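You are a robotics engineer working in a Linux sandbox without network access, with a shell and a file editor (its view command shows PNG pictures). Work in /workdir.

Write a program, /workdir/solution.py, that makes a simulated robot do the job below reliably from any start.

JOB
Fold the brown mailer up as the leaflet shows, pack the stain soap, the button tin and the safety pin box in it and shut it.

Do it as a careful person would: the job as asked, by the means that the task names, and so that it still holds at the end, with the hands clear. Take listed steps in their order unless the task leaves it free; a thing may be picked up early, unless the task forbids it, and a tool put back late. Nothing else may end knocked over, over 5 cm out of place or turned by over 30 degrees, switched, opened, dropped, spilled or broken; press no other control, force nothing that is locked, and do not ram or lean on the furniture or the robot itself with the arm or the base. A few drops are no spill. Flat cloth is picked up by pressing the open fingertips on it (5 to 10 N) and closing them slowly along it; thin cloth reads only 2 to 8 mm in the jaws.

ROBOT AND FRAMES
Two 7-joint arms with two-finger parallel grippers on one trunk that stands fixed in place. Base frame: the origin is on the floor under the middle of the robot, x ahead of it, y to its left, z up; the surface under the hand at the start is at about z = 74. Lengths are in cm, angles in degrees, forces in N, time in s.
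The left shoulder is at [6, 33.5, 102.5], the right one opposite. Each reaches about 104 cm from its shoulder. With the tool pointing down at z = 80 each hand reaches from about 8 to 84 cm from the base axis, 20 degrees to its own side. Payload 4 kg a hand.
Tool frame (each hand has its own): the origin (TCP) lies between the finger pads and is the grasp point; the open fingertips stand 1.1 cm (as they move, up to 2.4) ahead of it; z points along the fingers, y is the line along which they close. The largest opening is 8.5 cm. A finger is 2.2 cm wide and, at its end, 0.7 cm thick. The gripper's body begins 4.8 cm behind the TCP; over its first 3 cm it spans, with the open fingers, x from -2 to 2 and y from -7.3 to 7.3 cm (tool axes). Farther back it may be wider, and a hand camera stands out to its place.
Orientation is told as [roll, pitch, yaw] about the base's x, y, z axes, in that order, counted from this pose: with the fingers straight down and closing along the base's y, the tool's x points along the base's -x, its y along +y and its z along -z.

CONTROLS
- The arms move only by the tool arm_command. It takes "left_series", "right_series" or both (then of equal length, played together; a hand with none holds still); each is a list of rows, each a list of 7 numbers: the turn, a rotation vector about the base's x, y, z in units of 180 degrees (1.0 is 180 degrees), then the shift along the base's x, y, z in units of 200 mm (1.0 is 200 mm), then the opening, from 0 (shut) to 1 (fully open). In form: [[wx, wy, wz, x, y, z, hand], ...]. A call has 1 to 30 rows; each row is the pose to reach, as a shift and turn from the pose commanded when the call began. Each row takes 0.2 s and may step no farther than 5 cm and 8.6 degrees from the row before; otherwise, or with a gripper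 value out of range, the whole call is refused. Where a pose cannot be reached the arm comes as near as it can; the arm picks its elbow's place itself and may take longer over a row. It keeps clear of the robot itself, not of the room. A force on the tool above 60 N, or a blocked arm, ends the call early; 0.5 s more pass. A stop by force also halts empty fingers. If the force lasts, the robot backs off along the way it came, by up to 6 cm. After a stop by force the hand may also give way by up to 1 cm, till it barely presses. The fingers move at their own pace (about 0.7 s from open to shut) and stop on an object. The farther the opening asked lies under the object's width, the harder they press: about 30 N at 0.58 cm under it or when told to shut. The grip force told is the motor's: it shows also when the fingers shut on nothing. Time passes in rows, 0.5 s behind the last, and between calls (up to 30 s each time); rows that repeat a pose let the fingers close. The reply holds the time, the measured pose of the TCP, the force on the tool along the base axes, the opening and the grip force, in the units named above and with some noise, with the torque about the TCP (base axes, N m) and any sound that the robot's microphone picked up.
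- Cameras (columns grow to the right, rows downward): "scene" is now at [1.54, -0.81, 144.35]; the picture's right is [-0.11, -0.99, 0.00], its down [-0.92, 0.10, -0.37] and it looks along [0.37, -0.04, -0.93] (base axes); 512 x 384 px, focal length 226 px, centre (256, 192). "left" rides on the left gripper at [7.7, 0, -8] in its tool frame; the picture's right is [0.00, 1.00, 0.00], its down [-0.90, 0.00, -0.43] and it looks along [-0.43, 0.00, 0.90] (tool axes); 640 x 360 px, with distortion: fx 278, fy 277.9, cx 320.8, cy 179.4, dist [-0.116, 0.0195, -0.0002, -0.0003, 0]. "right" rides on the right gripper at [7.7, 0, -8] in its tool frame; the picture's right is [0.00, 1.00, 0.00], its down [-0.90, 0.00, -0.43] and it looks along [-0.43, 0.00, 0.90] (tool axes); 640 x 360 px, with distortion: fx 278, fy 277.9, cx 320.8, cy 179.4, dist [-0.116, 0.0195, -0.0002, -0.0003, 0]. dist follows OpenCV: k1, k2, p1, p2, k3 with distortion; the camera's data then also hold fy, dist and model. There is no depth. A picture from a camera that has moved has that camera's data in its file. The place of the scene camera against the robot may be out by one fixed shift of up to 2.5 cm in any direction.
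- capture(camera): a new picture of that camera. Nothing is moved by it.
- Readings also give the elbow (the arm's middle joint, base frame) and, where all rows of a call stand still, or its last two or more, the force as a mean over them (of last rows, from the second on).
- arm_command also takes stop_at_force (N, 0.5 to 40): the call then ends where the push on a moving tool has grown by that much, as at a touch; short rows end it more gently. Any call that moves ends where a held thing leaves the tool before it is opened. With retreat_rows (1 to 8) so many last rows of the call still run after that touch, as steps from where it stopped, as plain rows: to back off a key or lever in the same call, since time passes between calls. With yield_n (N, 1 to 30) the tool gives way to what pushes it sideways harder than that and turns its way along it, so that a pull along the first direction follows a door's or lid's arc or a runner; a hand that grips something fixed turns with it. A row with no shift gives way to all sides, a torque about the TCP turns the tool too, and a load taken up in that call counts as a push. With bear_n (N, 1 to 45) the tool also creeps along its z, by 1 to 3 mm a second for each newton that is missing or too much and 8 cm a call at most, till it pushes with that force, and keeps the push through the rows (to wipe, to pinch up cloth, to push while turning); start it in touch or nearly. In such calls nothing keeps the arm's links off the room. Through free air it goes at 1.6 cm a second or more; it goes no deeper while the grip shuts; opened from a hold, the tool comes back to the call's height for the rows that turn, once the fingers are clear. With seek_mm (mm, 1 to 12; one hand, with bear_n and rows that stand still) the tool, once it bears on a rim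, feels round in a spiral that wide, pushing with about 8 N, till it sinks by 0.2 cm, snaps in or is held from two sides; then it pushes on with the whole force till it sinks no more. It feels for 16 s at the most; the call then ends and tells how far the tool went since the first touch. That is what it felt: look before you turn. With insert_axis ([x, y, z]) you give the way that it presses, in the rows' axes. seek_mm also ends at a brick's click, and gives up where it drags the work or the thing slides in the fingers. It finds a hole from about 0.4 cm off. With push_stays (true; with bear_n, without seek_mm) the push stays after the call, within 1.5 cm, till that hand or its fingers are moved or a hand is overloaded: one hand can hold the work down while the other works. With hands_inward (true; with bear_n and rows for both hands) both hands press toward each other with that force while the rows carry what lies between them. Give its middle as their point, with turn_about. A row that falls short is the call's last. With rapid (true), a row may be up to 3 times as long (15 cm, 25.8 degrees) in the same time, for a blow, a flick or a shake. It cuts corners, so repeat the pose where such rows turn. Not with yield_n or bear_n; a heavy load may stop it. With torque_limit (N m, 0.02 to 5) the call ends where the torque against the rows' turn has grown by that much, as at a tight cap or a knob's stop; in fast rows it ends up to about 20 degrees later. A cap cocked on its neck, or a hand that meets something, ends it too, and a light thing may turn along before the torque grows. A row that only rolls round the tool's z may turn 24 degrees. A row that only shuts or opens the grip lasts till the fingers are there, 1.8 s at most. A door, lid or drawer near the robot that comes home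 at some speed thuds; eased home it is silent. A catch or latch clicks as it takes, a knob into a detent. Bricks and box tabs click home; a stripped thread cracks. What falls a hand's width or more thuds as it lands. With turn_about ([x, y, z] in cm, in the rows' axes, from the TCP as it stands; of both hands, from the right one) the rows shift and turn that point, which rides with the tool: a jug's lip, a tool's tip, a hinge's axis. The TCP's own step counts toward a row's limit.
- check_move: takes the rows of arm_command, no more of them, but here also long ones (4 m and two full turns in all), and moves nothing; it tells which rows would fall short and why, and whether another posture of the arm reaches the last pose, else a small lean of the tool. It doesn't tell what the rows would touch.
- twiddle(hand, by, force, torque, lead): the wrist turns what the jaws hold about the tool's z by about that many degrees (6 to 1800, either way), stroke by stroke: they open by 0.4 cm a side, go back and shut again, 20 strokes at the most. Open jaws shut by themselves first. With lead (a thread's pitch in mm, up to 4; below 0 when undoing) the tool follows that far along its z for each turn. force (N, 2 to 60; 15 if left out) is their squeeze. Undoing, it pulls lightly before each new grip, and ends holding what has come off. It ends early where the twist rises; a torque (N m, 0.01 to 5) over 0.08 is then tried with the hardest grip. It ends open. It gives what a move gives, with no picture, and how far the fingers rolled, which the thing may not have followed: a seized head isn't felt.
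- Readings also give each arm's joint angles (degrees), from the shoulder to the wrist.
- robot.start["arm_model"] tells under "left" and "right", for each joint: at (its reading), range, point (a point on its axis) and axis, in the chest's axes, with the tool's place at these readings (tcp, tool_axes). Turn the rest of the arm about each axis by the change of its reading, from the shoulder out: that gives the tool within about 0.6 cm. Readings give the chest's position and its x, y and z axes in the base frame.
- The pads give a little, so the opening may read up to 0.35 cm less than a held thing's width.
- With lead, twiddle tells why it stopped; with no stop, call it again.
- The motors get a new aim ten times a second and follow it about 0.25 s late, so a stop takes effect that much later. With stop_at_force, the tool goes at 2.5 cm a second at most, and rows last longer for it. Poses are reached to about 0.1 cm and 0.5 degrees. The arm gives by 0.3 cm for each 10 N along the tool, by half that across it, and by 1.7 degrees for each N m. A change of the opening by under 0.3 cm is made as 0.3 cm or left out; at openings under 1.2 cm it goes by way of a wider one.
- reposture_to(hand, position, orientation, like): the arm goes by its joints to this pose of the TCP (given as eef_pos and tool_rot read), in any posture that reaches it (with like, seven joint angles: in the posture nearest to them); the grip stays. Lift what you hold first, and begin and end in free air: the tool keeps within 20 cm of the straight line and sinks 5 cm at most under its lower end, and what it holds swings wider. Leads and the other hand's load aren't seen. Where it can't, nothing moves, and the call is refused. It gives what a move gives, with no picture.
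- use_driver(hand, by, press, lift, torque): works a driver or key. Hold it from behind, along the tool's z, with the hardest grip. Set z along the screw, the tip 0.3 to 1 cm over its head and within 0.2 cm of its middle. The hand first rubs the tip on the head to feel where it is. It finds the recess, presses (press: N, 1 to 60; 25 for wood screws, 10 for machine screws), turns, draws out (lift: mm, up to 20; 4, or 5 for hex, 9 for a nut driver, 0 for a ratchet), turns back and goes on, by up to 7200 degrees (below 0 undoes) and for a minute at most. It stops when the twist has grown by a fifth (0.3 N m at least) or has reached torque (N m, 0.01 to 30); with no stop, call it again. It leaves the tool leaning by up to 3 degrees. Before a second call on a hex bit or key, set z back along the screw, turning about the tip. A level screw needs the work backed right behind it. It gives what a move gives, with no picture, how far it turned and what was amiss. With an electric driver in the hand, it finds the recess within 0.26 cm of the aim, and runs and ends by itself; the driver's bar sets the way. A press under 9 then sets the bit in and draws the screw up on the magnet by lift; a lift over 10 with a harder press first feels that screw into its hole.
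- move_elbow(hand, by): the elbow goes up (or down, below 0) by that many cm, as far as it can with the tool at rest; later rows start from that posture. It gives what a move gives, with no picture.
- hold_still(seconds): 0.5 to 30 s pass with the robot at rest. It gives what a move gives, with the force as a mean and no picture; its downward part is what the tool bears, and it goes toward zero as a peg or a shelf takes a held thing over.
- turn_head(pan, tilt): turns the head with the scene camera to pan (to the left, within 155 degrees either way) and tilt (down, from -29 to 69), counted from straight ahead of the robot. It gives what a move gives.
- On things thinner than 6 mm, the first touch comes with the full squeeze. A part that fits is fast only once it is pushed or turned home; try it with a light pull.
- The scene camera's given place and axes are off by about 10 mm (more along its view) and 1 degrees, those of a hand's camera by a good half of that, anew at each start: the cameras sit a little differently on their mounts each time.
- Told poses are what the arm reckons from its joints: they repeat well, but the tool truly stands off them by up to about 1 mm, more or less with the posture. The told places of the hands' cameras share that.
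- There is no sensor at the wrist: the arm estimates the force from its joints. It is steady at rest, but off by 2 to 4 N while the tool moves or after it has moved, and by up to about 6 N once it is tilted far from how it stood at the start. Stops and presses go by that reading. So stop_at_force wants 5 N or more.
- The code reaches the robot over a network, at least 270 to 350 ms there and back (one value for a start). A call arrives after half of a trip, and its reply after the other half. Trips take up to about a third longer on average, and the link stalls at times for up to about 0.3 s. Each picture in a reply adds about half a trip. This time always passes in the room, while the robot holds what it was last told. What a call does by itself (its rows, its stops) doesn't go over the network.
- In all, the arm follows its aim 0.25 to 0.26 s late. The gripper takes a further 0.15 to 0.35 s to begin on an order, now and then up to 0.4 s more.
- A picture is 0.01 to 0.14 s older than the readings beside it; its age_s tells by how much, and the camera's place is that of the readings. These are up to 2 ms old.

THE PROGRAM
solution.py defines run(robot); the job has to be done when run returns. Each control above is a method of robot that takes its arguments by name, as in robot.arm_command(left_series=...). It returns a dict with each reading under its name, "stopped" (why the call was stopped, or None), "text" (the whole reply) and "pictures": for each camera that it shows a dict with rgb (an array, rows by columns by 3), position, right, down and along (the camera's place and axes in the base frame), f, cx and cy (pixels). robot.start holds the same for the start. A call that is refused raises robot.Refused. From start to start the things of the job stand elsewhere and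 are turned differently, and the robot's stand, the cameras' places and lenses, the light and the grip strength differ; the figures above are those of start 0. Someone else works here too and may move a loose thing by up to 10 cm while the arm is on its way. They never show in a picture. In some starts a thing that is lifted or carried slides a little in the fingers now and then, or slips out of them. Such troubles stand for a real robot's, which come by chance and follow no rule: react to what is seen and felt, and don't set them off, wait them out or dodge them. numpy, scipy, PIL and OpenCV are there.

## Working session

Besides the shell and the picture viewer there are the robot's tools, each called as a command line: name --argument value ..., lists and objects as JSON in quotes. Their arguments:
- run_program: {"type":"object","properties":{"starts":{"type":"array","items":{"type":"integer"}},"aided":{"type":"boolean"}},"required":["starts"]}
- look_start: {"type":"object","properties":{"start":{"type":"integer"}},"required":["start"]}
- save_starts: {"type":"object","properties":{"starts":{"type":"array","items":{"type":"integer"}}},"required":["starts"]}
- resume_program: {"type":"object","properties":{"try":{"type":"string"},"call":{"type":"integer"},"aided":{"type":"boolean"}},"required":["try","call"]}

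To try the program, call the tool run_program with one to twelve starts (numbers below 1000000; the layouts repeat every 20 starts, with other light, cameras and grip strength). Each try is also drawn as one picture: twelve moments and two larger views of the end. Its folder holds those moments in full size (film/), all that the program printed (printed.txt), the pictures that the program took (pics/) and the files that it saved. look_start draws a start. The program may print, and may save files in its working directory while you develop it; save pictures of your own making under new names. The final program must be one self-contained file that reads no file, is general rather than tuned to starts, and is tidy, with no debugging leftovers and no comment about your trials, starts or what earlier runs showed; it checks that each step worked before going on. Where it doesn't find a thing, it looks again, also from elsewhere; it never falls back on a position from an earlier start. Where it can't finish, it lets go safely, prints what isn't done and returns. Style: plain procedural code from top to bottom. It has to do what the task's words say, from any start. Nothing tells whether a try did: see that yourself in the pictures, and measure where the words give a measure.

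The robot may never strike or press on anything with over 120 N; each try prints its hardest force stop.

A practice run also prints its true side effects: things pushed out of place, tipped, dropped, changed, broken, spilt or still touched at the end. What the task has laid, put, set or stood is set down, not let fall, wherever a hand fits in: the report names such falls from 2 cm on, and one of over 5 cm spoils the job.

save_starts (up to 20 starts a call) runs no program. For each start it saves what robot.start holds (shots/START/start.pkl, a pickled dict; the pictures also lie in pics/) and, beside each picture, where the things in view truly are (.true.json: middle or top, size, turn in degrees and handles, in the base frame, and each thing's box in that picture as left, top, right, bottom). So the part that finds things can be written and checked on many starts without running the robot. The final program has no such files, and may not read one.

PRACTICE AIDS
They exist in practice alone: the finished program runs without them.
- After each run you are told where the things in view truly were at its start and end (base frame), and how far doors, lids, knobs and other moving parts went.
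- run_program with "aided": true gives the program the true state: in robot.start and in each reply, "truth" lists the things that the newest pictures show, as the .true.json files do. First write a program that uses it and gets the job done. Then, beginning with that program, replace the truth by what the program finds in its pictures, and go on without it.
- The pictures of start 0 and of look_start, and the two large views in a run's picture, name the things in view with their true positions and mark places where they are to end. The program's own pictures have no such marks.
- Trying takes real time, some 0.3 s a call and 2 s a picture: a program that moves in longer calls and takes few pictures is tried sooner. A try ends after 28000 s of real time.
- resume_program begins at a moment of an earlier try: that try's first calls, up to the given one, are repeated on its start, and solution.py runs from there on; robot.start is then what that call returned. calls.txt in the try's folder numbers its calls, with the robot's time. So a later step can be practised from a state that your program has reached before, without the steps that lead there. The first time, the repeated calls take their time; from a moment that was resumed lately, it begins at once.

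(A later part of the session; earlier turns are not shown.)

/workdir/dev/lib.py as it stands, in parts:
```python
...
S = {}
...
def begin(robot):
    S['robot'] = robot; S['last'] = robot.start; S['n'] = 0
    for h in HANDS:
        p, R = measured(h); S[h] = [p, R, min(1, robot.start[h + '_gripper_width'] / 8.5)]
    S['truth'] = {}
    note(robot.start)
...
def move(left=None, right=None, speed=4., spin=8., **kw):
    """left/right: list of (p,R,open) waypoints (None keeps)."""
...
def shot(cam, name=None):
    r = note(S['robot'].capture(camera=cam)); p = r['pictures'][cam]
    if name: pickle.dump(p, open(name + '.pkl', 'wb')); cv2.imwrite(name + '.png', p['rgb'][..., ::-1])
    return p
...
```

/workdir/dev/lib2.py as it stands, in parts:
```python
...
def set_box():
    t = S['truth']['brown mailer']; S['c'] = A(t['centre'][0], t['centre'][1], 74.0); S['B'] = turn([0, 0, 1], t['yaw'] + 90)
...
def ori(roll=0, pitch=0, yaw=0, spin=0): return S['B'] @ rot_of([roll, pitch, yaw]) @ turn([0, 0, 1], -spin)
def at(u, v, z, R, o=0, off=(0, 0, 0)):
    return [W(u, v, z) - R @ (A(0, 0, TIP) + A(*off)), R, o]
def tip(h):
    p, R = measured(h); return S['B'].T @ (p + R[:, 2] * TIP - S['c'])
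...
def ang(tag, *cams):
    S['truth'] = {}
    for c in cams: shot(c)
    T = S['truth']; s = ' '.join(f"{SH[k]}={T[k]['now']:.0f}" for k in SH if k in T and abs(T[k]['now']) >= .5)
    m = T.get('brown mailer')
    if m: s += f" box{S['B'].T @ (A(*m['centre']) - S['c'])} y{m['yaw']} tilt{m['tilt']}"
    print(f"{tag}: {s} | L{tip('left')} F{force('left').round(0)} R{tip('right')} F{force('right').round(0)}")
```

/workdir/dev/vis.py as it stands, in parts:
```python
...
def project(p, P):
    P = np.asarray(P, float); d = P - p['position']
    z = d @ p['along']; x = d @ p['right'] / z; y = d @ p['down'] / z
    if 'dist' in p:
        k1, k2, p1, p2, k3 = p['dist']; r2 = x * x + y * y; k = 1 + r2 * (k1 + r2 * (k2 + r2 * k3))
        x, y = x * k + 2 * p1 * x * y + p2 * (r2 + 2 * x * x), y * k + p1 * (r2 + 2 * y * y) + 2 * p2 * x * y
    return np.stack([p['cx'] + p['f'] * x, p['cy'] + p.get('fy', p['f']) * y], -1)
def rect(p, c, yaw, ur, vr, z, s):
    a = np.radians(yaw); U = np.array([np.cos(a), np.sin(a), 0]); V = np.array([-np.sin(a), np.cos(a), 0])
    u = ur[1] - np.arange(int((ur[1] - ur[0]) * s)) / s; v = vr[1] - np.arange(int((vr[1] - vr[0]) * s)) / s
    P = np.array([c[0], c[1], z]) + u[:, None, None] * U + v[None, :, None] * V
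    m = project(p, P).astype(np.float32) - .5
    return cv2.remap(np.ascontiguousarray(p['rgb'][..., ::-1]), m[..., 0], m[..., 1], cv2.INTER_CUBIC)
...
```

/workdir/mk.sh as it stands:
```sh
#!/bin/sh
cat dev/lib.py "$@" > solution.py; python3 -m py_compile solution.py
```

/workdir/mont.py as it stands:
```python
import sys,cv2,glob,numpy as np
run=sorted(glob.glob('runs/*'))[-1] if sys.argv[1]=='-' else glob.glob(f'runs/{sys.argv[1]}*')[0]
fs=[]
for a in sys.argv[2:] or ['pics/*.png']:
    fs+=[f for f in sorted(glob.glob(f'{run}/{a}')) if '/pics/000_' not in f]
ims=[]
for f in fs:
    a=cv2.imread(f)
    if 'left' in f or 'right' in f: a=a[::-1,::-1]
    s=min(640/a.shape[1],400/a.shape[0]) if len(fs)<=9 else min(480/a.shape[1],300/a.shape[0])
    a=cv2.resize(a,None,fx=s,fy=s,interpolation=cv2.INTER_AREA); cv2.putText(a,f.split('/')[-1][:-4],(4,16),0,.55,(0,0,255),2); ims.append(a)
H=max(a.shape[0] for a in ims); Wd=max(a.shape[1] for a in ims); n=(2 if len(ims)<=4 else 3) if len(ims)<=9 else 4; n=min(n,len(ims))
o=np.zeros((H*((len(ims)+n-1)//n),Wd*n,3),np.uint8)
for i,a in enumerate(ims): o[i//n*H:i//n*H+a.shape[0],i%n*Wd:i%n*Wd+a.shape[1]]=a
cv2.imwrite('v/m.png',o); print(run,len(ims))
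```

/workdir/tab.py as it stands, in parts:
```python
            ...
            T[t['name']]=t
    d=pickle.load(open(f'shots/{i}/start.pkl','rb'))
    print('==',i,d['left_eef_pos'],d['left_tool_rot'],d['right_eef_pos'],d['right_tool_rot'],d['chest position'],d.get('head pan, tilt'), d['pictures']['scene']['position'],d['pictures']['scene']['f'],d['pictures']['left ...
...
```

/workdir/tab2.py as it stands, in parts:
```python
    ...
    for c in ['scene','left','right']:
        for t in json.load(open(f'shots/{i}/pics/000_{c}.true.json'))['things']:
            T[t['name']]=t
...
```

run_program --starts '[15]' --aided true

```text
start 15: the program ran to its end; ended at 31 s after 20 calls; force stops 0; side effects: kit box is still touched; picture: runs/007_start15/film.png
truly, at the start (base frame, cm): brown mailer middle [37.6, 12.8, 74.1], turned -92.0 degrees; stain soap middle [50.4, -28.5, 75.7], turned -97.0 degrees; brown mailer inside top [38.0, 12.8, 74.3], turned -92.0 degrees; button tin middle [41.5, -26.8, 75.7], turned -101.0 degrees; safety pin box middle [58.7, -30.2, 75.7], turned -106.0 degrees; brown mailer back wall middle [46.4, 12.6, 74.1], turned to -0.0 degrees (shut 90.0, open 0.0); brown mailer right back ear middle [46.0, 1.1, 74.1], turned to 0.0 degrees (shut 90.0, open 0.0); brown mailer right outer wall middle [37.3, 0.3, 74.1], turned to -0.0 degrees (shut 90.0, open 0.0); brown mailer lid middle [55.1, 12.4, 74.1], turned to -0.0 degrees (shut 90.0, open 0.0); brown mailer right lid wing middle [54.8, 1.8, 74.1], turned to 0.0 degrees (shut 90.0, open 0.0); goods board middle [50.4, -28.5, 74.4], turned -101.0 degrees; brown mailer right wall top middle [37.2, -3.2, 74.1], turned to 0.0 degrees (shut 90.0,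 open 0.0); brown mailer right inner wall middle [37.1, -6.6, 74.1], turned to 0.0 degrees (shut 90.0, open 0.0); brown mailer left back ear middle [46.6, 24.1, 74.1], turned to 0.0 degrees (shut 90.0, open 0.0); brown mailer front wall middle [28.8, 13.1, 74.1], turned to 0.0 degrees (shut 90.0, open 0.0); brown mailer right front ear middle [28.6, 1.6, 74.1], turned to -0.0 degrees (shut 90.0, open 0.0)
truly, at the end (base frame, cm): brown mailer middle [37.9, 12.8, 74.1], turned -91.0 degrees; stain soap middle [50.4, -28.5, 75.7], turned -97.0 degrees; brown mailer inside top [38.3, 12.7, 74.3], turned -91.0 degrees; button tin middle [41.5, -26.8, 75.7], turned -101.0 degrees; safety pin box middle [58.7, -30.2, 75.7], turned -106.0 degrees; brown mailer back wall middle [46.7, 12.6, 74.1], turned to 0.0 degrees (shut 90.0, open 0.0); brown mailer front wall middle [29.1, 12.9, 74.2], turned to 0.3 degrees (shut 90.0, open 0.0); brown mailer right front ear middle [29.0, 1.4, 74.2], turned to -0.0 degrees (shut 90.0, open 0.0); brown mailer right back ear middle [46.3, 1.1, 74.2], turned to 0.1 degrees (shut 90.0, open 0.0); brown mailer left back ear middle [46.8, 24.1, 74.2], turned to 0.0 degrees (shut 90.0, open 0.0); brown mailer lid middle [55.3, 12.4, 74.2], turned to 0.2 degrees (shut 90.0, open 0.0); brown mailer right outer wall middle [37.6, 0.3, 74.2], turned to 0.2 degrees (shut 90.0, open 0.0); brown mailer left outer wall middle [38.1, 25.2, 74.2], turned to 0.2 degrees (shut 90.0, open 0.0); brown mailer left front ear middle [29.4, 24.4, 74.2], turned to -0.0 degrees (shut 90.0, open 0.0); brown mailer right wall top middle [37.5, -3.2, 74.2], turned to -0.0 degrees (shut 90.0, open 0.0); brown mailer right lid wing middle [55.1, 1.9, 74.2], turned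 to 0.0 degrees (shut 90.0, open 0.0)
truly, parts that move: brown mailer back wall turns from 90 (shut) to 0 (open) degrees: -0 at the start, -0 to 4.4 on the way, 0 at the end; brown mailer right back ear turns from 90 (shut) to 0 (open) degrees: 0 at the start, 0 to 0.1 on the way, 0.1 at the end; brown mailer right outer wall turns from 90 (shut) to 0 (open) degrees: -0 at the start, -0 to 0.5 on the way, 0.2 at the end; brown mailer lid turns from 90 (shut) to 0 (open) degrees: -0 at the start, -0 to 0.2 on the way, 0.2 at the end; brown mailer right lid wing turns from 90 (shut) to 0 (open) degrees: 0 at the start, 0 to 0 on the way, 0 at the end; brown mailer right wall top turns from 90 (shut) to 0 (open) degrees: 0 at the start, 0 to 0 on the way, -0 at the end; brown mailer right inner wall turns from 90 (shut) to 0 (open) degrees: 0 at the start, 0 to 0 on the way, 0 at the end; brown mailer left back ear turns from 90 (shut) to 0 (open) degrees: 0 at the start, 0 to 0 on the way, 0 at the end
STOP stopped in row 5 (left hand): the force on the tool changed by as much as was asked; the commanded pose now lies on the row's line, as far along as the tool got
hold:  | L[ 3.52 -0.01  0.1 ] F[-1.  2. 19.] R[-13.73  -2.49   1.02] F[ 2. -1. -1.]
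push:  | L[ 3.64 -0.01  0.07] F[-0. -0. 17.] R[-12.85  -2.5    0.06] F[-5. -3. -2.]
1:  box[0.2  0.01 0.2 ] y-91.0 tilt0 | L[ 3.65 -0.02  0.06] F[ 0.  0. 18.] R[-12.84  -2.5    0.09] F[-5. -3. -3.]
2: F=0 box[0.2  0.01 0.2 ] y-91.0 tilt0 | L[ 3.67 -0.02  0.06] F[ 0. -0. 17.] R[-12.83  -2.52   0.1 ] F[-5. -3. -3.]
4: F=2 box[0.2  0.01 0.2 ] y-91.0 tilt0 | L[ 3.68 -0.02  0.06] F[ 0. -0. 18.] R[-12.84  -2.53   0.35] F[-4. -3. -4.]
6: F=3 box[0.2  0.01 0.2 ] y-91.0 tilt0 | L[ 3.7  -0.02  0.07] F[ 1.  0. 17.] R[-12.79  -2.54   0.54] F[-4. -2. -4.]
10: F=4 B=2 box[0.2  0.01 0.3 ] y-91.0 tilt1 | L[ 3.69 -0.05  0.09] F[ 1. -0. 18.] R[-12.76  -2.53   0.95] F[-5. -2. -4.]
15: F=5 B=3 box[0.2  0.01 0.4 ] y-91.0 tilt3 | L[ 3.72 -0.06  0.11] F[ 1. -0. 18.] R[-12.67  -2.55   1.5 ] F[-6. -2. -2.]
20: F=6 B=4 Lo=1 Ro=0 box[0.3  0.01 0.6 ] y-91.0 tilt4 | L[ 3.74 -0.06  0.13] F[ 1. -0. 18.] R[-12.6   -2.55   2.08] F[-6. -2. -3.]
25:  box[0.3  0.01 0.1 ] y-91.0 tilt0 | L[ 3.74 -0.06  0.07] F[ 1. -0. 17.] R[-11.8   -2.51   2.69] F[ 0. -1. -1.]
```

```bash
cd /workdir; cat > dev/e4.py <<'E'
def run(robot):
    begin(robot); set_box()
    RL=ori(yaw=180,pitch=-28); RR=ori()
    U=0
    move(left=[at(U,5,18,ori(yaw=90),.8),at(U,0,12,RL,.8),at(U,0,.5,RL,.8)], right=[at(-10,-15,18,RR),at(-13.7,-2.5,14,RR),at(-13.7,-2.5,1,RR)])
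    move(left=[at(U,0,-1,RL,.8)],speed=.2,stop_at_force=6)
    z=tip('left')[2]; move(left=[at(U,0,z-1.1,RL,.8)]*3); ang('hold')
    move(right=[at(-13.7,-2.5,.03,RR)]*2+[at(-12.35,-2.5,.03,RR)]*3,speed=.4); ang('push')
    L=6.25
    def edge(t,extra,dz): 
        t=np.radians(t); return at(-5.65-(L-extra)*np.cos(t)-1.05,-2.5,L*np.sin(t)+dz,RR)
    for t in [6,10,15,20,25,30]:
        move(right=[edge(t,.6,0)]*2,speed=.1); ang(f'{t}','right')
    move(right=[edge(t,.5,-(t-30)/15*1.2) for t in range(30,46,3)]); ang('45','right')
    if S['truth']['front wall']['now']<20: return
    def face(t,r=4.8):
        t=np.radians(t); R=ori(pitch=-15*min(1,max(0,np.degrees(t)-60)/40))
        return at(-5.65-r*np.cos(t)-.15*np.sin(t),-2.5,.15+r*np.sin(t)-.15*np.cos(t),R,0,(-1.05,0,0))
    for top in [60,90,110,130,140]:
        move(right=[edge(t,0,-1.3) for t in range(45,min(top,85)+1,5)]+[face(t) for t in range(90,top+1,5)]); ang(f'pushed {top}','right')
        move(right=[face(t) for t in range(top,89,-5)]+[edge(t,0,-1.3) for t in range(min(top,85),29,-5)]); ang(f'released','right')
    robot.hold_still(seconds=10); ang('later','right')
E
./mk.sh dev/lib2.py dev/e4.py
```

```text
(no output)
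```

run_program --starts '[15]' --aided true

```text
start 15: the program ran to its end; ended at 32 s after 18 calls; force stops 0; side effects: kit box is still touched; picture: runs/008_start15/film.png
truly, at the start (base frame, cm): brown mailer middle [37.6, 12.8, 74.1], turned -92.0 degrees; stain soap middle [50.4, -28.5, 75.7], turned -97.0 degrees; brown mailer inside top [38.0, 12.8, 74.3], turned -92.0 degrees; button tin middle [41.5, -26.8, 75.7], turned -101.0 degrees; safety pin box middle [58.7, -30.2, 75.7], turned -106.0 degrees; brown mailer back wall middle [46.4, 12.6, 74.1], turned to -0.0 degrees (shut 90.0, open 0.0); brown mailer right back ear middle [46.0, 1.1, 74.1], turned to 0.0 degrees (shut 90.0, open 0.0); brown mailer right outer wall middle [37.3, 0.3, 74.1], turned to -0.0 degrees (shut 90.0, open 0.0); brown mailer lid middle [55.1, 12.4, 74.1], turned to -0.0 degrees (shut 90.0, open 0.0); brown mailer right lid wing middle [54.8, 1.8, 74.1], turned to 0.0 degrees (shut 90.0, open 0.0); goods board middle [50.4, -28.5, 74.4], turned -101.0 degrees; brown mailer right wall top middle [37.2, -3.2, 74.1], turned to 0.0 degrees (shut 90.0, open 0.0); brown mailer right inner wall middle [37.1, -6.6, 74.1], turned to 0.0 degrees (shut 90.0, open 0.0); brown mailer left back ear middle [46.6, 24.1, 74.1], turned to 0.0 degrees (shut 90.0, open 0.0); brown mailer front wall middle [28.8, 13.1, 74.1], turned to 0.0 degrees (shut 90.0, open 0.0); brown mailer right front ear middle [28.6, 1.6, 74.1], turned to -0.0 degrees (shut 90.0, open 0.0)
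truly, at the end (base frame, cm): brown mailer middle [37.7, 12.8, 74.1], turned -91.0 degrees; stain soap middle [50.4, -28.5, 75.7], turned -97.0 degrees; brown mailer inside top [38.1, 12.8, 74.3], turned -91.0 degrees; button tin middle [41.5, -26.8, 75.7], turned -101.0 degrees; safety pin box middle [58.7, -30.2, 75.7], turned -106.0 degrees; brown mailer front wall middle [28.9, 13.0, 74.2], turned to 0.0 degrees (shut 90.0, open 0.0); brown mailer back wall middle [46.5, 12.6, 74.1], turned to 0.0 degrees (shut 90.0, open 0.0); brown mailer right front ear middle [28.8, 1.5, 74.2], turned to 0.0 degrees (shut 90.0, open 0.0); brown mailer right outer wall middle [37.4, 0.3, 74.1], turned to 0.0 degrees (shut 90.0, open 0.0); brown mailer left outer wall middle [38.0, 25.3, 74.1], turned to 0.0 degrees (shut 90.0, open 0.0); brown mailer right back ear middle [46.1, 1.1, 74.2], turned to 0.0 degrees (shut 90.0, open 0.0); brown mailer left back ear middle [46.6, 24.1, 74.2], turned to 0.0 degrees (shut 90.0, open 0.0); brown mailer left front ear middle [29.3, 24.5, 74.2], turned to 0.0 degrees (shut 90.0, open 0.0); brown mailer right wall top middle [37.3, -3.2, 74.2], turned to -0.0 degrees (shut 90.0, open 0.0); brown mailer left wall top middle [38.1, 28.8, 74.2], turned to -0.0 degrees (shut 90.0, open 0.0); brown mailer lid middle [55.1, 12.4, 74.2], turned to -0.0 degrees (shut 90.0, open 0.0)
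truly, parts that move: brown mailer back wall turns from 90 (shut) to 0 (open) degrees: -0 at the start, -0 to -0 on the way, 0 at the end; brown mailer right back ear turns from 90 (shut) to 0 (open) degrees: 0 at the start, 0 to 0 on the way, 0 at the end; brown mailer right outer wall turns from 90 (shut) to 0 (open) degrees: -0 at the start, -0 to -0 on the way, 0 at the end; brown mailer lid turns from 90 (shut) to 0 (open) degrees: -0 at the start, -0 to -0 on the way, -0 at the end; brown mailer right lid wing turns from 90 (shut) to 0 (open) degrees: 0 at the start, 0 to 0 on the way, 0 at the end; brown mailer right wall top turns from 90 (shut) to 0 (open) degrees: 0 at the start, 0 to 0 on the way, -0 at the end; brown mailer right inner wall turns from 90 (shut) to 0 (open) degrees: 0 at the start, 0 to 0 on the way, 0 at the end; brown mailer left back ear turns from 90 (shut) to 0 (open) degrees: 0 at the start, 0 to 0 on the way, 0 at the end
STOP stopped in row 5 (left hand): the force on the tool changed by as much as was asked; the commanded pose now lies on the row's line, as far along as the tool got
hold:  | L[ 0.03 -0.01  0.05] F[-3.  3. 25.] R[-13.73  -2.46   0.99] F[ 2. -1. -1.]
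push:  | L[ 0.07 -0.03  0.05] F[-2.  3. 24.] R[-12.96  -2.48   0.09] F[-6. -2. -1.]
6: F=4 box[0.1 0.  0.1] y-91.0 tilt0 | L[ 0.1  -0.06  0.06] F[-2.  3. 24.] R[-12.91  -2.5    0.5 ] F[-6. -3. -2.]
10: F=8 box[0.1 0.  0.1] y-91.0 tilt0 | L[ 0.11 -0.05  0.05] F[-1.  2. 24.] R[-12.87  -2.5    0.91] F[-7. -3. -5.]
15:  box[0.1 0.  0.1] y-91.0 tilt0 | L[ 0.11 -0.05  0.05] F[-1.  2. 24.] R[-12.16  -2.45   1.67] F[ 0. -1. -3.]
20:  box[0.1 0.  0.1] y-91.0 tilt0 | L[ 0.11 -0.05  0.05] F[-1.  3. 24.] R[-12.03  -2.44   2.19] F[ 2. -1. -2.]
25:  box[0.1 0.  0.1] y-91.0 tilt0 | L[ 0.11 -0.05  0.05] F[-1.  3. 24.] R[-11.9   -2.47   2.67] F[ 1. -0. -2.]
30:  box[0.1 0.  0.1] y-91.0 tilt0 | L[ 0.11 -0.05  0.05] F[-1.  3. 24.] R[-11.6   -2.46   3.1 ] F[ 2. -0. -2.]
45:  box[0.1 0.  0.1] y-91.0 tilt0 | L[ 0.11 -0.05  0.05] F[-1.  3. 24.] R[-10.8   -2.47   3.19] F[ 1. -1. -1.]
```

```bash
cd /workdir; python3 - <<'E'
s=open('dev/e4.py').read()
s=s.replace("z-1.1","z-1.4").replace("at(-13.7,-2.5,.03,RR)]*2+[at(-12.35,-2.5,.03,RR)]*3","at(-13.7,-2.5,0,RR)]*2+[at(-11.9,-2.5,-.03,RR)]*3")
s=s.replace("edge(t,.6,0)","edge(t,1.05,-.03)").replace("edge(t,.5,-(t-30)/15*1.2)","edge(t,1.05-(t-30)/15*.7,-(t-30)/15*1.2)")
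open('dev/e4.py','w').write(s)
E
./mk.sh dev/lib2.py dev/e4.py
```

```text
(no output)
```

run_program --starts '[15]' --aided true

```text
start 15: the program ran to its end; ended at 32 s after 18 calls; force stops 0; side effects: kit box is still touched; picture: runs/009_start15/film.png
truly, at the start (base frame, cm): brown mailer middle [37.6, 12.8, 74.1], turned -92.0 degrees; stain soap middle [50.4, -28.5, 75.7], turned -97.0 degrees; brown mailer inside top [38.0, 12.8, 74.3], turned -92.0 degrees; button tin middle [41.5, -26.8, 75.7], turned -101.0 degrees; safety pin box middle [58.7, -30.2, 75.7], turned -106.0 degrees; brown mailer back wall middle [46.4, 12.6, 74.1], turned to -0.0 degrees (shut 90.0, open 0.0); brown mailer right back ear middle [46.0, 1.1, 74.1], turned to 0.0 degrees (shut 90.0, open 0.0); brown mailer right outer wall middle [37.3, 0.3, 74.1], turned to -0.0 degrees (shut 90.0, open 0.0); brown mailer lid middle [55.1, 12.4, 74.1], turned to -0.0 degrees (shut 90.0, open 0.0); brown mailer right lid wing middle [54.8, 1.8, 74.1], turned to 0.0 degrees (shut 90.0, open 0.0); goods board middle [50.4, -28.5, 74.4], turned -101.0 degrees; brown mailer right wall top middle [37.2, -3.2, 74.1], turned to 0.0 degrees (shut 90.0, open 0.0); brown mailer right inner wall middle [37.1, -6.6, 74.1], turned to 0.0 degrees (shut 90.0, open 0.0); brown mailer left back ear middle [46.6, 24.1, 74.1], turned to 0.0 degrees (shut 90.0, open 0.0); brown mailer front wall middle [28.8, 13.1, 74.1], turned to 0.0 degrees (shut 90.0, open 0.0); brown mailer right front ear middle [28.6, 1.6, 74.1], turned to -0.0 degrees (shut 90.0, open 0.0)
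truly, at the end (base frame, cm): brown mailer middle [38.0, 12.8, 74.1], turned -91.0 degrees; stain soap middle [50.4, -28.5, 75.7], turned -97.0 degrees; brown mailer inside top [38.4, 12.8, 74.3], turned -91.0 degrees; button tin middle [41.5, -26.8, 75.7], turned -101.0 degrees; safety pin box middle [58.7, -30.2, 75.7], turned -106.0 degrees; brown mailer front wall middle [29.2, 12.9, 74.1], turned to 0.0 degrees (shut 90.0, open 0.0); brown mailer back wall middle [46.8, 12.6, 74.2], turned to 0.1 degrees (shut 90.0, open 0.0); brown mailer right front ear middle [29.2, 1.4, 74.2], turned to 0.0 degrees (shut 90.0, open 0.0); brown mailer right outer wall middle [37.8, 0.3, 74.2], turned to 0.5 degrees (shut 90.0, open 0.0); brown mailer left outer wall middle [38.2, 25.3, 74.2], turned to 0.8 degrees (shut 90.0, open 0.0); brown mailer right back ear middle [46.5, 1.1, 74.2], turned to 0.4 degrees (shut 90.0, open 0.0); brown mailer left back ear middle [46.9, 24.1, 74.2], turned to 0.2 degrees (shut 90.0, open 0.0); brown mailer left front ear middle [29.5, 24.4, 74.2], turned to 0.2 degrees (shut 90.0, open 0.0); brown mailer right wall top middle [37.8, -3.2, 74.2], turned to -0.0 degrees (shut 90.0, open 0.0); brown mailer left wall top middle [38.3, 28.7, 74.2], turned to -0.1 degrees (shut 90.0, open 0.0); brown mailer lid middle [55.5, 12.5, 74.2], turned to -0.2 degrees (shut 90.0, open 0.0)
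truly, parts that move: brown mailer back wall turns from 90 (shut) to 0 (open) degrees: -0 at the start, -0 to 0.1 on the way, 0.1 at the end; brown mailer right back ear turns from 90 (shut) to 0 (open) degrees: 0 at the start, 0 to 0.5 on the way, 0.4 at the end; brown mailer right outer wall turns from 90 (shut) to 0 (open) degrees: -0 at the start, -0 to 0.5 on the way, 0.5 at the end; brown mailer lid turns from 90 (shut) to 0 (open) degrees: -0 at the start, -0.2 to -0 on the way, -0.2 at the end; brown mailer right lid wing turns from 90 (shut) to 0 (open) degrees: 0 at the start, 0 to 0 on the way, 0 at the end; brown mailer right wall top turns from 90 (shut) to 0 (open) degrees: 0 at the start, 0 to 0 on the way, -0 at the end; brown mailer right inner wall turns from 90 (shut) to 0 (open) degrees: 0 at the start, 0 to 0 on the way, 0 at the end; brown mailer left back ear turns from 90 (shut) to 0 (open) degrees: 0 at the start, 0 to 0.2 on the way, 0.2 at the end
STOP stopped in row 5 (left hand): the force on the tool changed by as much as was asked; the commanded pose now lies on the row's line, as far along as the tool got
hold:  | L[-0.02 -0.05  0.03] F[-5.  4. 30.] R[-13.74  -2.46   0.99] F[ 2. -1. -1.]
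push:  | L[ 0.29 -0.03 -0.03] F[-1. -0. 27.] R[-12.62  -2.51   0.01] F[-8. -3. -2.]
6: F=4 Lo=1 Rbe=0 Ro=0 box[0.4  0.01 0.1 ] y-91.0 tilt0 | L[ 0.3  -0.02 -0.04] F[-0. -0. 27.] R[-12.58  -2.51   0.49] F[-8. -2. -3.]
10: F=8 Lo=1 Rbe=0 Ro=0 box[0.4  0.01 0.1 ] y-91.0 tilt0 | L[ 0.31 -0.02 -0.04] F[-1. -0. 27.] R[-12.5   -2.52   0.89] F[-8. -2. -3.]
15: Lo=1 Rbe=0 Ro=0 box[0.4  0.01 0.1 ] y-91.0 tilt0 | L[ 0.32 -0.02 -0.04] F[-0.  0. 27.] R[-11.76  -2.49   1.51] F[ 0. -0. -1.]
20: Lo=1 Rbe=0 Ro=0 box[0.4  0.01 0.1 ] y-91.0 tilt0 | L[ 0.32 -0.02 -0.04] F[-0. -0. 27.] R[-11.63  -2.47   2.09] F[ 2. -1. -2.]
25: Lo=1 Rbe=0 Ro=0 box[0.4  0.01 0.1 ] y-91.0 tilt0 | L[ 0.32 -0.02 -0.04] F[-0.  0. 27.] R[-11.46  -2.5    2.6 ] F[ 0. -0. -1.]
30: Lo=1 Rbe=0 Ro=0 box[0.4  0.01 0.1 ] y-91.0 tilt0 | L[ 0.32 -0.02 -0.04] F[-0. -0. 27.] R[-11.26  -2.47   3.06] F[ 2. -1. -2.]
45: Lo=1 Rbe=0 Ro=0 box[0.4  0.01 0.1 ] y-91.0 tilt0 | L[ 0.32 -0.02 -0.04] F[-1. -0. 27.] R[-10.92  -2.43   3.23] F[ 1. -1. -1.]
```

```bash
cd /workdir; cat > dev/e4.py <<'E'
def run(robot):
    begin(robot); set_box()
    RL=ori(yaw=180,pitch=-28); RR=ori(pitch=-20)
    U=1
    move(left=[at(U,5,18,ori(yaw=90),.8),at(U,0,12,RL,.8),at(U,0,.5,RL,.8)], right=[at(-10,-15,18,RR),at(-18,-2.5,14,RR),at(-18,-2.5,1,RR)])
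    move(left=[at(U,0,-1,RL,.8)],speed=.2,stop_at_force=6)
    z=tip('left')[2]; move(left=[at(U,0,z-.3,RL,.8)]*2+[at(U-2.5,0,z-.3,RL,.8),at(U-2.5,0,z-1,RL,.8)],speed=.5); ang('hold','right')
    set_box()
    def face(t,r=4.8):
        t=np.radians(t); R=ori(pitch=-20)
        return at(-5.65-r*np.cos(t)-.15*np.sin(t),-2.5,.15+r*np.sin(t)-.15*np.cos(t),R,0,(-1.05,0,0))
    def edge(t,d=1.5):
        t=np.radians(t); R=ori(pitch=-20)
        return at(-5.65-6.25*np.cos(t)-.15*np.sin(t),-2.5,.15+6.25*np.sin(t)-.15*np.cos(t),R,0,(-1.05,0,-d))
    move(right=[at(-15,-2.5,-1.5,RR),edge(-3)]); ang('under')
    def path(t): return edge(t) if t<70 else face(t)
    for top in [10,20,40,60,90,110,130,145]:
        move(right=[path(t) for t in range(0,top+1,5)]); ang(f'pushed {top}','right')
        move(right=[path(t) for t in range(top,-1,-5)]); ang(f'released','right')
    robot.hold_still(seconds=10); ang('later','right')
E
./mk.sh dev/lib2.py dev/e4.py
```

```text
(no output)
```

run_program --starts '[15]' --aided true

```text
start 15: the program ran to its end; ended at 98 s after 39 calls; force stops 0; side effects: kit box is still touched; picture: runs/010_start15/film.png
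truly, at the start (base frame, cm): brown mailer middle [37.6, 12.8, 74.1], turned -92.0 degrees; stain soap middle [50.4, -28.5, 75.7], turned -97.0 degrees; brown mailer inside top [38.0, 12.8, 74.3], turned -92.0 degrees; button tin middle [41.5, -26.8, 75.7], turned -101.0 degrees; safety pin box middle [58.7, -30.2, 75.7], turned -106.0 degrees; brown mailer back wall middle [46.4, 12.6, 74.1], turned to -0.0 degrees (shut 90.0, open 0.0); brown mailer right back ear middle [46.0, 1.1, 74.1], turned to 0.0 degrees (shut 90.0, open 0.0); brown mailer right outer wall middle [37.3, 0.3, 74.1], turned to -0.0 degrees (shut 90.0, open 0.0); brown mailer lid middle [55.1, 12.4, 74.1], turned to -0.0 degrees (shut 90.0, open 0.0); brown mailer right lid wing middle [54.8, 1.8, 74.1], turned to 0.0 degrees (shut 90.0, open 0.0); goods board middle [50.4, -28.5, 74.4], turned -101.0 degrees; brown mailer right wall top middle [37.2, -3.2, 74.1], turned to 0.0 degrees (shut 90.0, open 0.0); brown mailer right inner wall middle [37.1, -6.6, 74.1], turned to 0.0 degrees (shut 90.0, open 0.0); brown mailer left back ear middle [46.6, 24.1, 74.1], turned to 0.0 degrees (shut 90.0, open 0.0); brown mailer front wall middle [28.8, 13.1, 74.1], turned to 0.0 degrees (shut 90.0, open 0.0); brown mailer right front ear middle [28.6, 1.6, 74.1], turned to -0.0 degrees (shut 90.0, open 0.0)
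truly, at the end (base frame, cm): brown mailer middle [36.0, 12.8, 74.1], turned -91.0 degrees; stain soap middle [50.4, -28.5, 75.7], turned -97.0 degrees; brown mailer inside top [36.4, 12.8, 74.3], turned -91.0 degrees; button tin middle [41.5, -26.8, 75.7], turned -101.0 degrees; safety pin box middle [58.7, -30.2, 75.7], turned -106.0 degrees; brown mailer back wall middle [44.8, 12.7, 74.1], turned to 0.0 degrees (shut 90.0, open 0.0); brown mailer front wall middle [29.6, 12.9, 77.2], turned to 76.7 degrees (shut 90.0, open 0.0); brown mailer right front ear middle [29.4, 1.4, 77.1], turned to -1.1 degrees (shut 90.0, open 0.0); brown mailer right outer wall middle [35.7, 0.3, 74.2], turned to 0.0 degrees (shut 90.0, open 0.0); brown mailer left outer wall middle [36.2, 25.3, 74.1], turned to 0.0 degrees (shut 90.0, open 0.0); brown mailer right back ear middle [44.4, 1.2, 74.2], turned to 0.0 degrees (shut 90.0, open 0.0); brown mailer left back ear middle [44.8, 24.2, 74.2], turned to 0.0 degrees (shut 90.0, open 0.0); brown mailer left front ear middle [29.8, 24.4, 77.1], turned to -1.1 degrees (shut 90.0, open 0.0); brown mailer lid middle [53.4, 12.5, 74.2], turned to -0.0 degrees (shut 90.0, open 0.0); brown mailer right wall top middle [35.7, -3.2, 74.2], turned to -0.0 degrees (shut 90.0, open 0.0); brown mailer left wall top middle [36.2, 28.8, 74.2], turned to -0.0 degrees (shut 90.0, open 0.0)
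truly, parts that move: brown mailer back wall turns from 90 (shut) to 0 (open) degrees: -0 at the start, -0 to -0 on the way, 0 at the end; brown mailer right back ear turns from 90 (shut) to 0 (open) degrees: 0 at the start, 0 to 0 on the way, 0 at the end; brown mailer right outer wall turns from 90 (shut) to 0 (open) degrees: -0 at the start, -0 to 0.1 on the way, 0 at the end; brown mailer lid turns from 90 (shut) to 0 (open) degrees: -0 at the start, -0 to -0 on the way, -0 at the end; brown mailer right lid wing turns from 90 (shut) to 0 (open) degrees: 0 at the start, 0 to 0 on the way, 0 at the end; brown mailer right wall top turns from 90 (shut) to 0 (open) degrees: 0 at the start, 0 to 0 on the way, -0 at the end; brown mailer right inner wall turns from 90 (shut) to 0 (open) degrees: 0 at the start, 0 to 0 on the way, 0 at the end; brown mailer left back ear turns from 90 (shut) to 0 (open) degrees: 0 at the start, 0 to 0 on the way, 0 at the end
STOP stopped in row 5 (left hand): the force on the tool changed by as much as was asked; the commanded pose now lies on the row's line, as far along as the tool got
hold:  box[-1.6  -0.06  0.1 ] y-91.0 tilt0 | L[-1.17 -0.02  0.05] F[ 4. -1. 20.] R[-18.01  -2.49   1.  ] F[ 3. -1. -1.]
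under:  | L[0.42 0.02 0.05] F[ 4. -1. 21.] R[-12.4   -2.44  -2.12] F[ 2. -2. -0.]
pushed 10: F=9 box[0.  0.  0.1] y-91.0 tilt0 | L[0.42 0.02 0.05] F[ 4. -1. 20.] R[-12.47  -2.5   -0.75] F[-2. -2. -3.]
released:  box[0.  0.  0.1] y-91.0 tilt0 | L[0.42 0.02 0.05] F[ 4. -1. 20.] R[-12.53  -2.52  -1.68] F[-1. -3.  1.]
pushed 20: F=18 box[0.  0.  0.1] y-91.0 tilt0 | L[0.42 0.02 0.05] F[ 4. -1. 20.] R[-12.31  -2.51   0.3 ] F[-3.  1. -5.]
released: F=4 box[0.  0.  0.1] y-91.0 tilt0 | L[0.42 0.02 0.05] F[ 4. -1. 20.] R[-12.38  -2.53  -1.75] F[ 0. -0. -0.]
pushed 40: F=38 box[0.  0.  0.1] y-91.0 tilt0 | L[0.42 0.02 0.05] F[ 4. -1. 20.] R[-11.29  -2.52   2.21] F[-4. -2. -3.]
released: F=17 box[0.  0.  0.1] y-91.0 tilt0 | L[0.42 0.02 0.05] F[ 4. -1. 20.] R[-12.4   -2.52  -1.73] F[ 2.  0. -1.]
pushed 60: F=58 box[0.  0.  0.1] y-91.0 tilt0 | L[0.42 0.02 0.05] F[ 4. -1. 20.] R[-9.64 -2.53  3.7 ] F[-3. -3. -2.]
released: F=28 box[0.  0.  0.1] y-91.0 tilt0 | L[0.42 0.02 0.05] F[ 4. -1. 20.] R[-12.42  -2.52  -1.8 ] F[ 2. -2. -1.]
pushed 90: F=89 box[0.  0.  0.1] y-91.0 tilt0 | L[0.41 0.02 0.05] F[ 4. -1. 20.] R[-6.91 -2.47  4.59] F[-2. -2. -4.]
released: F=45 box[0.  0.  0.1] y-91.0 tilt0 | L[0.41 0.01 0.05] F[ 4. -1. 21.] R[-12.38  -2.52  -1.82] F[ 0. -0. -0.]
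pushed 110: F=109 box[0.  0.  0.1] y-91.0 tilt0 | L[0.41 0.01 0.05] F[ 4. -1. 20.] R[-5.31 -2.47  4.44] F[-2. -0.  1.]
released: F=56 box[0.  0.  0.1] y-91.0 tilt0 | L[0.41 0.01 0.05] F[ 4. -1. 20.] R[-12.41  -2.55  -1.79] F[ 2. -0. -2.]
pushed 130: F=129 box[0.  0.  0.1] y-91.0 tilt0 | L[ 0.4  -0.01  0.04] F[ 3. -1. 22.] R[-3.82 -2.49  3.65] F[-4. -1. -1.]
released: F=68 box[0.  0.  0.1] y-91.0 tilt0 | L[ 0.39 -0.01  0.04] F[ 3. -1. 22.] R[-12.47  -2.49  -1.78] F[ 1. -2. -1.]
pushed 145: F=140 Lfe=-11 Rfe=-11 box[0.  0.  0.1] y-91.0 tilt0 | L[ 0.4  -0.01  0.04] F[ 3. -1. 21.] R[-3.07 -2.49  2.99] F[-4. -3.  7.]
released: F=77 Lfe=-1 Rfe=-1 box[0.  0.  0.1] y-91.0 tilt0 | L[ 0.39 -0.01  0.04] F[ 3. -1. 22.] R[-12.44  -2.5   -1.79] F[ 1.  0. -0.]
later: F=77 Lfe=-1 Rfe=-1 box[0.  0.  0.1] y-91.0 tilt0 | L[ 0.39 -0.01  0.04] F[ 3. -1. 22.] R[-12.44  -2.5   -1.79] F[ 1.  0. -0.]
```

```bash
cd /workdir
cat > tab3.py <<'E'
import json,pickle,numpy as np,cv2
from dev.vis import *
out=[]
for i in range(20):
    T={}
    for c in ['scene','left','right']:
        for t in json.load(open(f'shots/{i}/pics/000_{c}.true.json'))['things']: T[t['name']]=t
    print(i,[(n[:8],T[n]['centre'][:2],T[n]['yaw']) for n in ['brown mailer','mailer leaflet','dryer basket'] if n in T], [T[n]['size'] for n in ['mailer leaflet','dryer basket'] if n in T] if i<3 else '')
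    d=pickle.load(open(f'shots/{i}/start.pkl','rb'))
    im=rect(d['pictures']['scene'],(0,0),0,(10,85),(-50,70),74,3.2)
    for x in range(20,85,10): cv2.line(im,(0,int((85-x)*3.2)),(8,int((85-x)*3.2)),(0,0,255))
    cv2.putText(im,str(i),(12,20),0,.7,(0,0,255),2); out.append(im)
cv2.imwrite('v/a.png',np.vstack([np.hstack(out[r*4:r*4+4]) for r in range(5)]))
E
python3 tab3.py
```

```text
0 [('brown ma', [33.7, 11.9], -116.0)] []
1 [('brown ma', [36.4, 20.8], -105.0)] []
2 [('brown ma', [46.0, 11.9], -116.0)] []
3 [('brown ma', [34.6, 15.7], -92.0)] 
4 [('brown ma', [40.2, 17.8], -91.0)] 
5 [('brown ma', [37.0, 12.6], -113.0)] 
6 [('brown ma', [44.3, 23.7], -120.0)] 
7 [('brown ma', [38.9, 4.3], -113.0)] 
8 [('brown ma', [34.5, 20.9], -91.0)] 
9 [('brown ma', [39.8, 9.0], -106.0)] 
10 [('brown ma', [43.7, 26.6], -122.0)] 
11 [('brown ma', [46.3, 18.6], -64.0)] 
12 [('brown ma', [34.3, 19.8], -83.0)] 
13 [('brown ma', [43.2, 19.5], -83.0)] 
14 [('brown ma', [36.8, 29.0], -88.0)] 
15 [('brown ma', [37.6, 12.8], -92.0)] 
16 [('brown ma', [38.3, 17.8], -60.0)] 
17 [('brown ma', [37.0, 14.8], -112.0)] 
18 [('brown ma', [39.8, 20.8], -112.0)] 
19 [('brown ma', [30.4, 16.8], -97.0)] 
```

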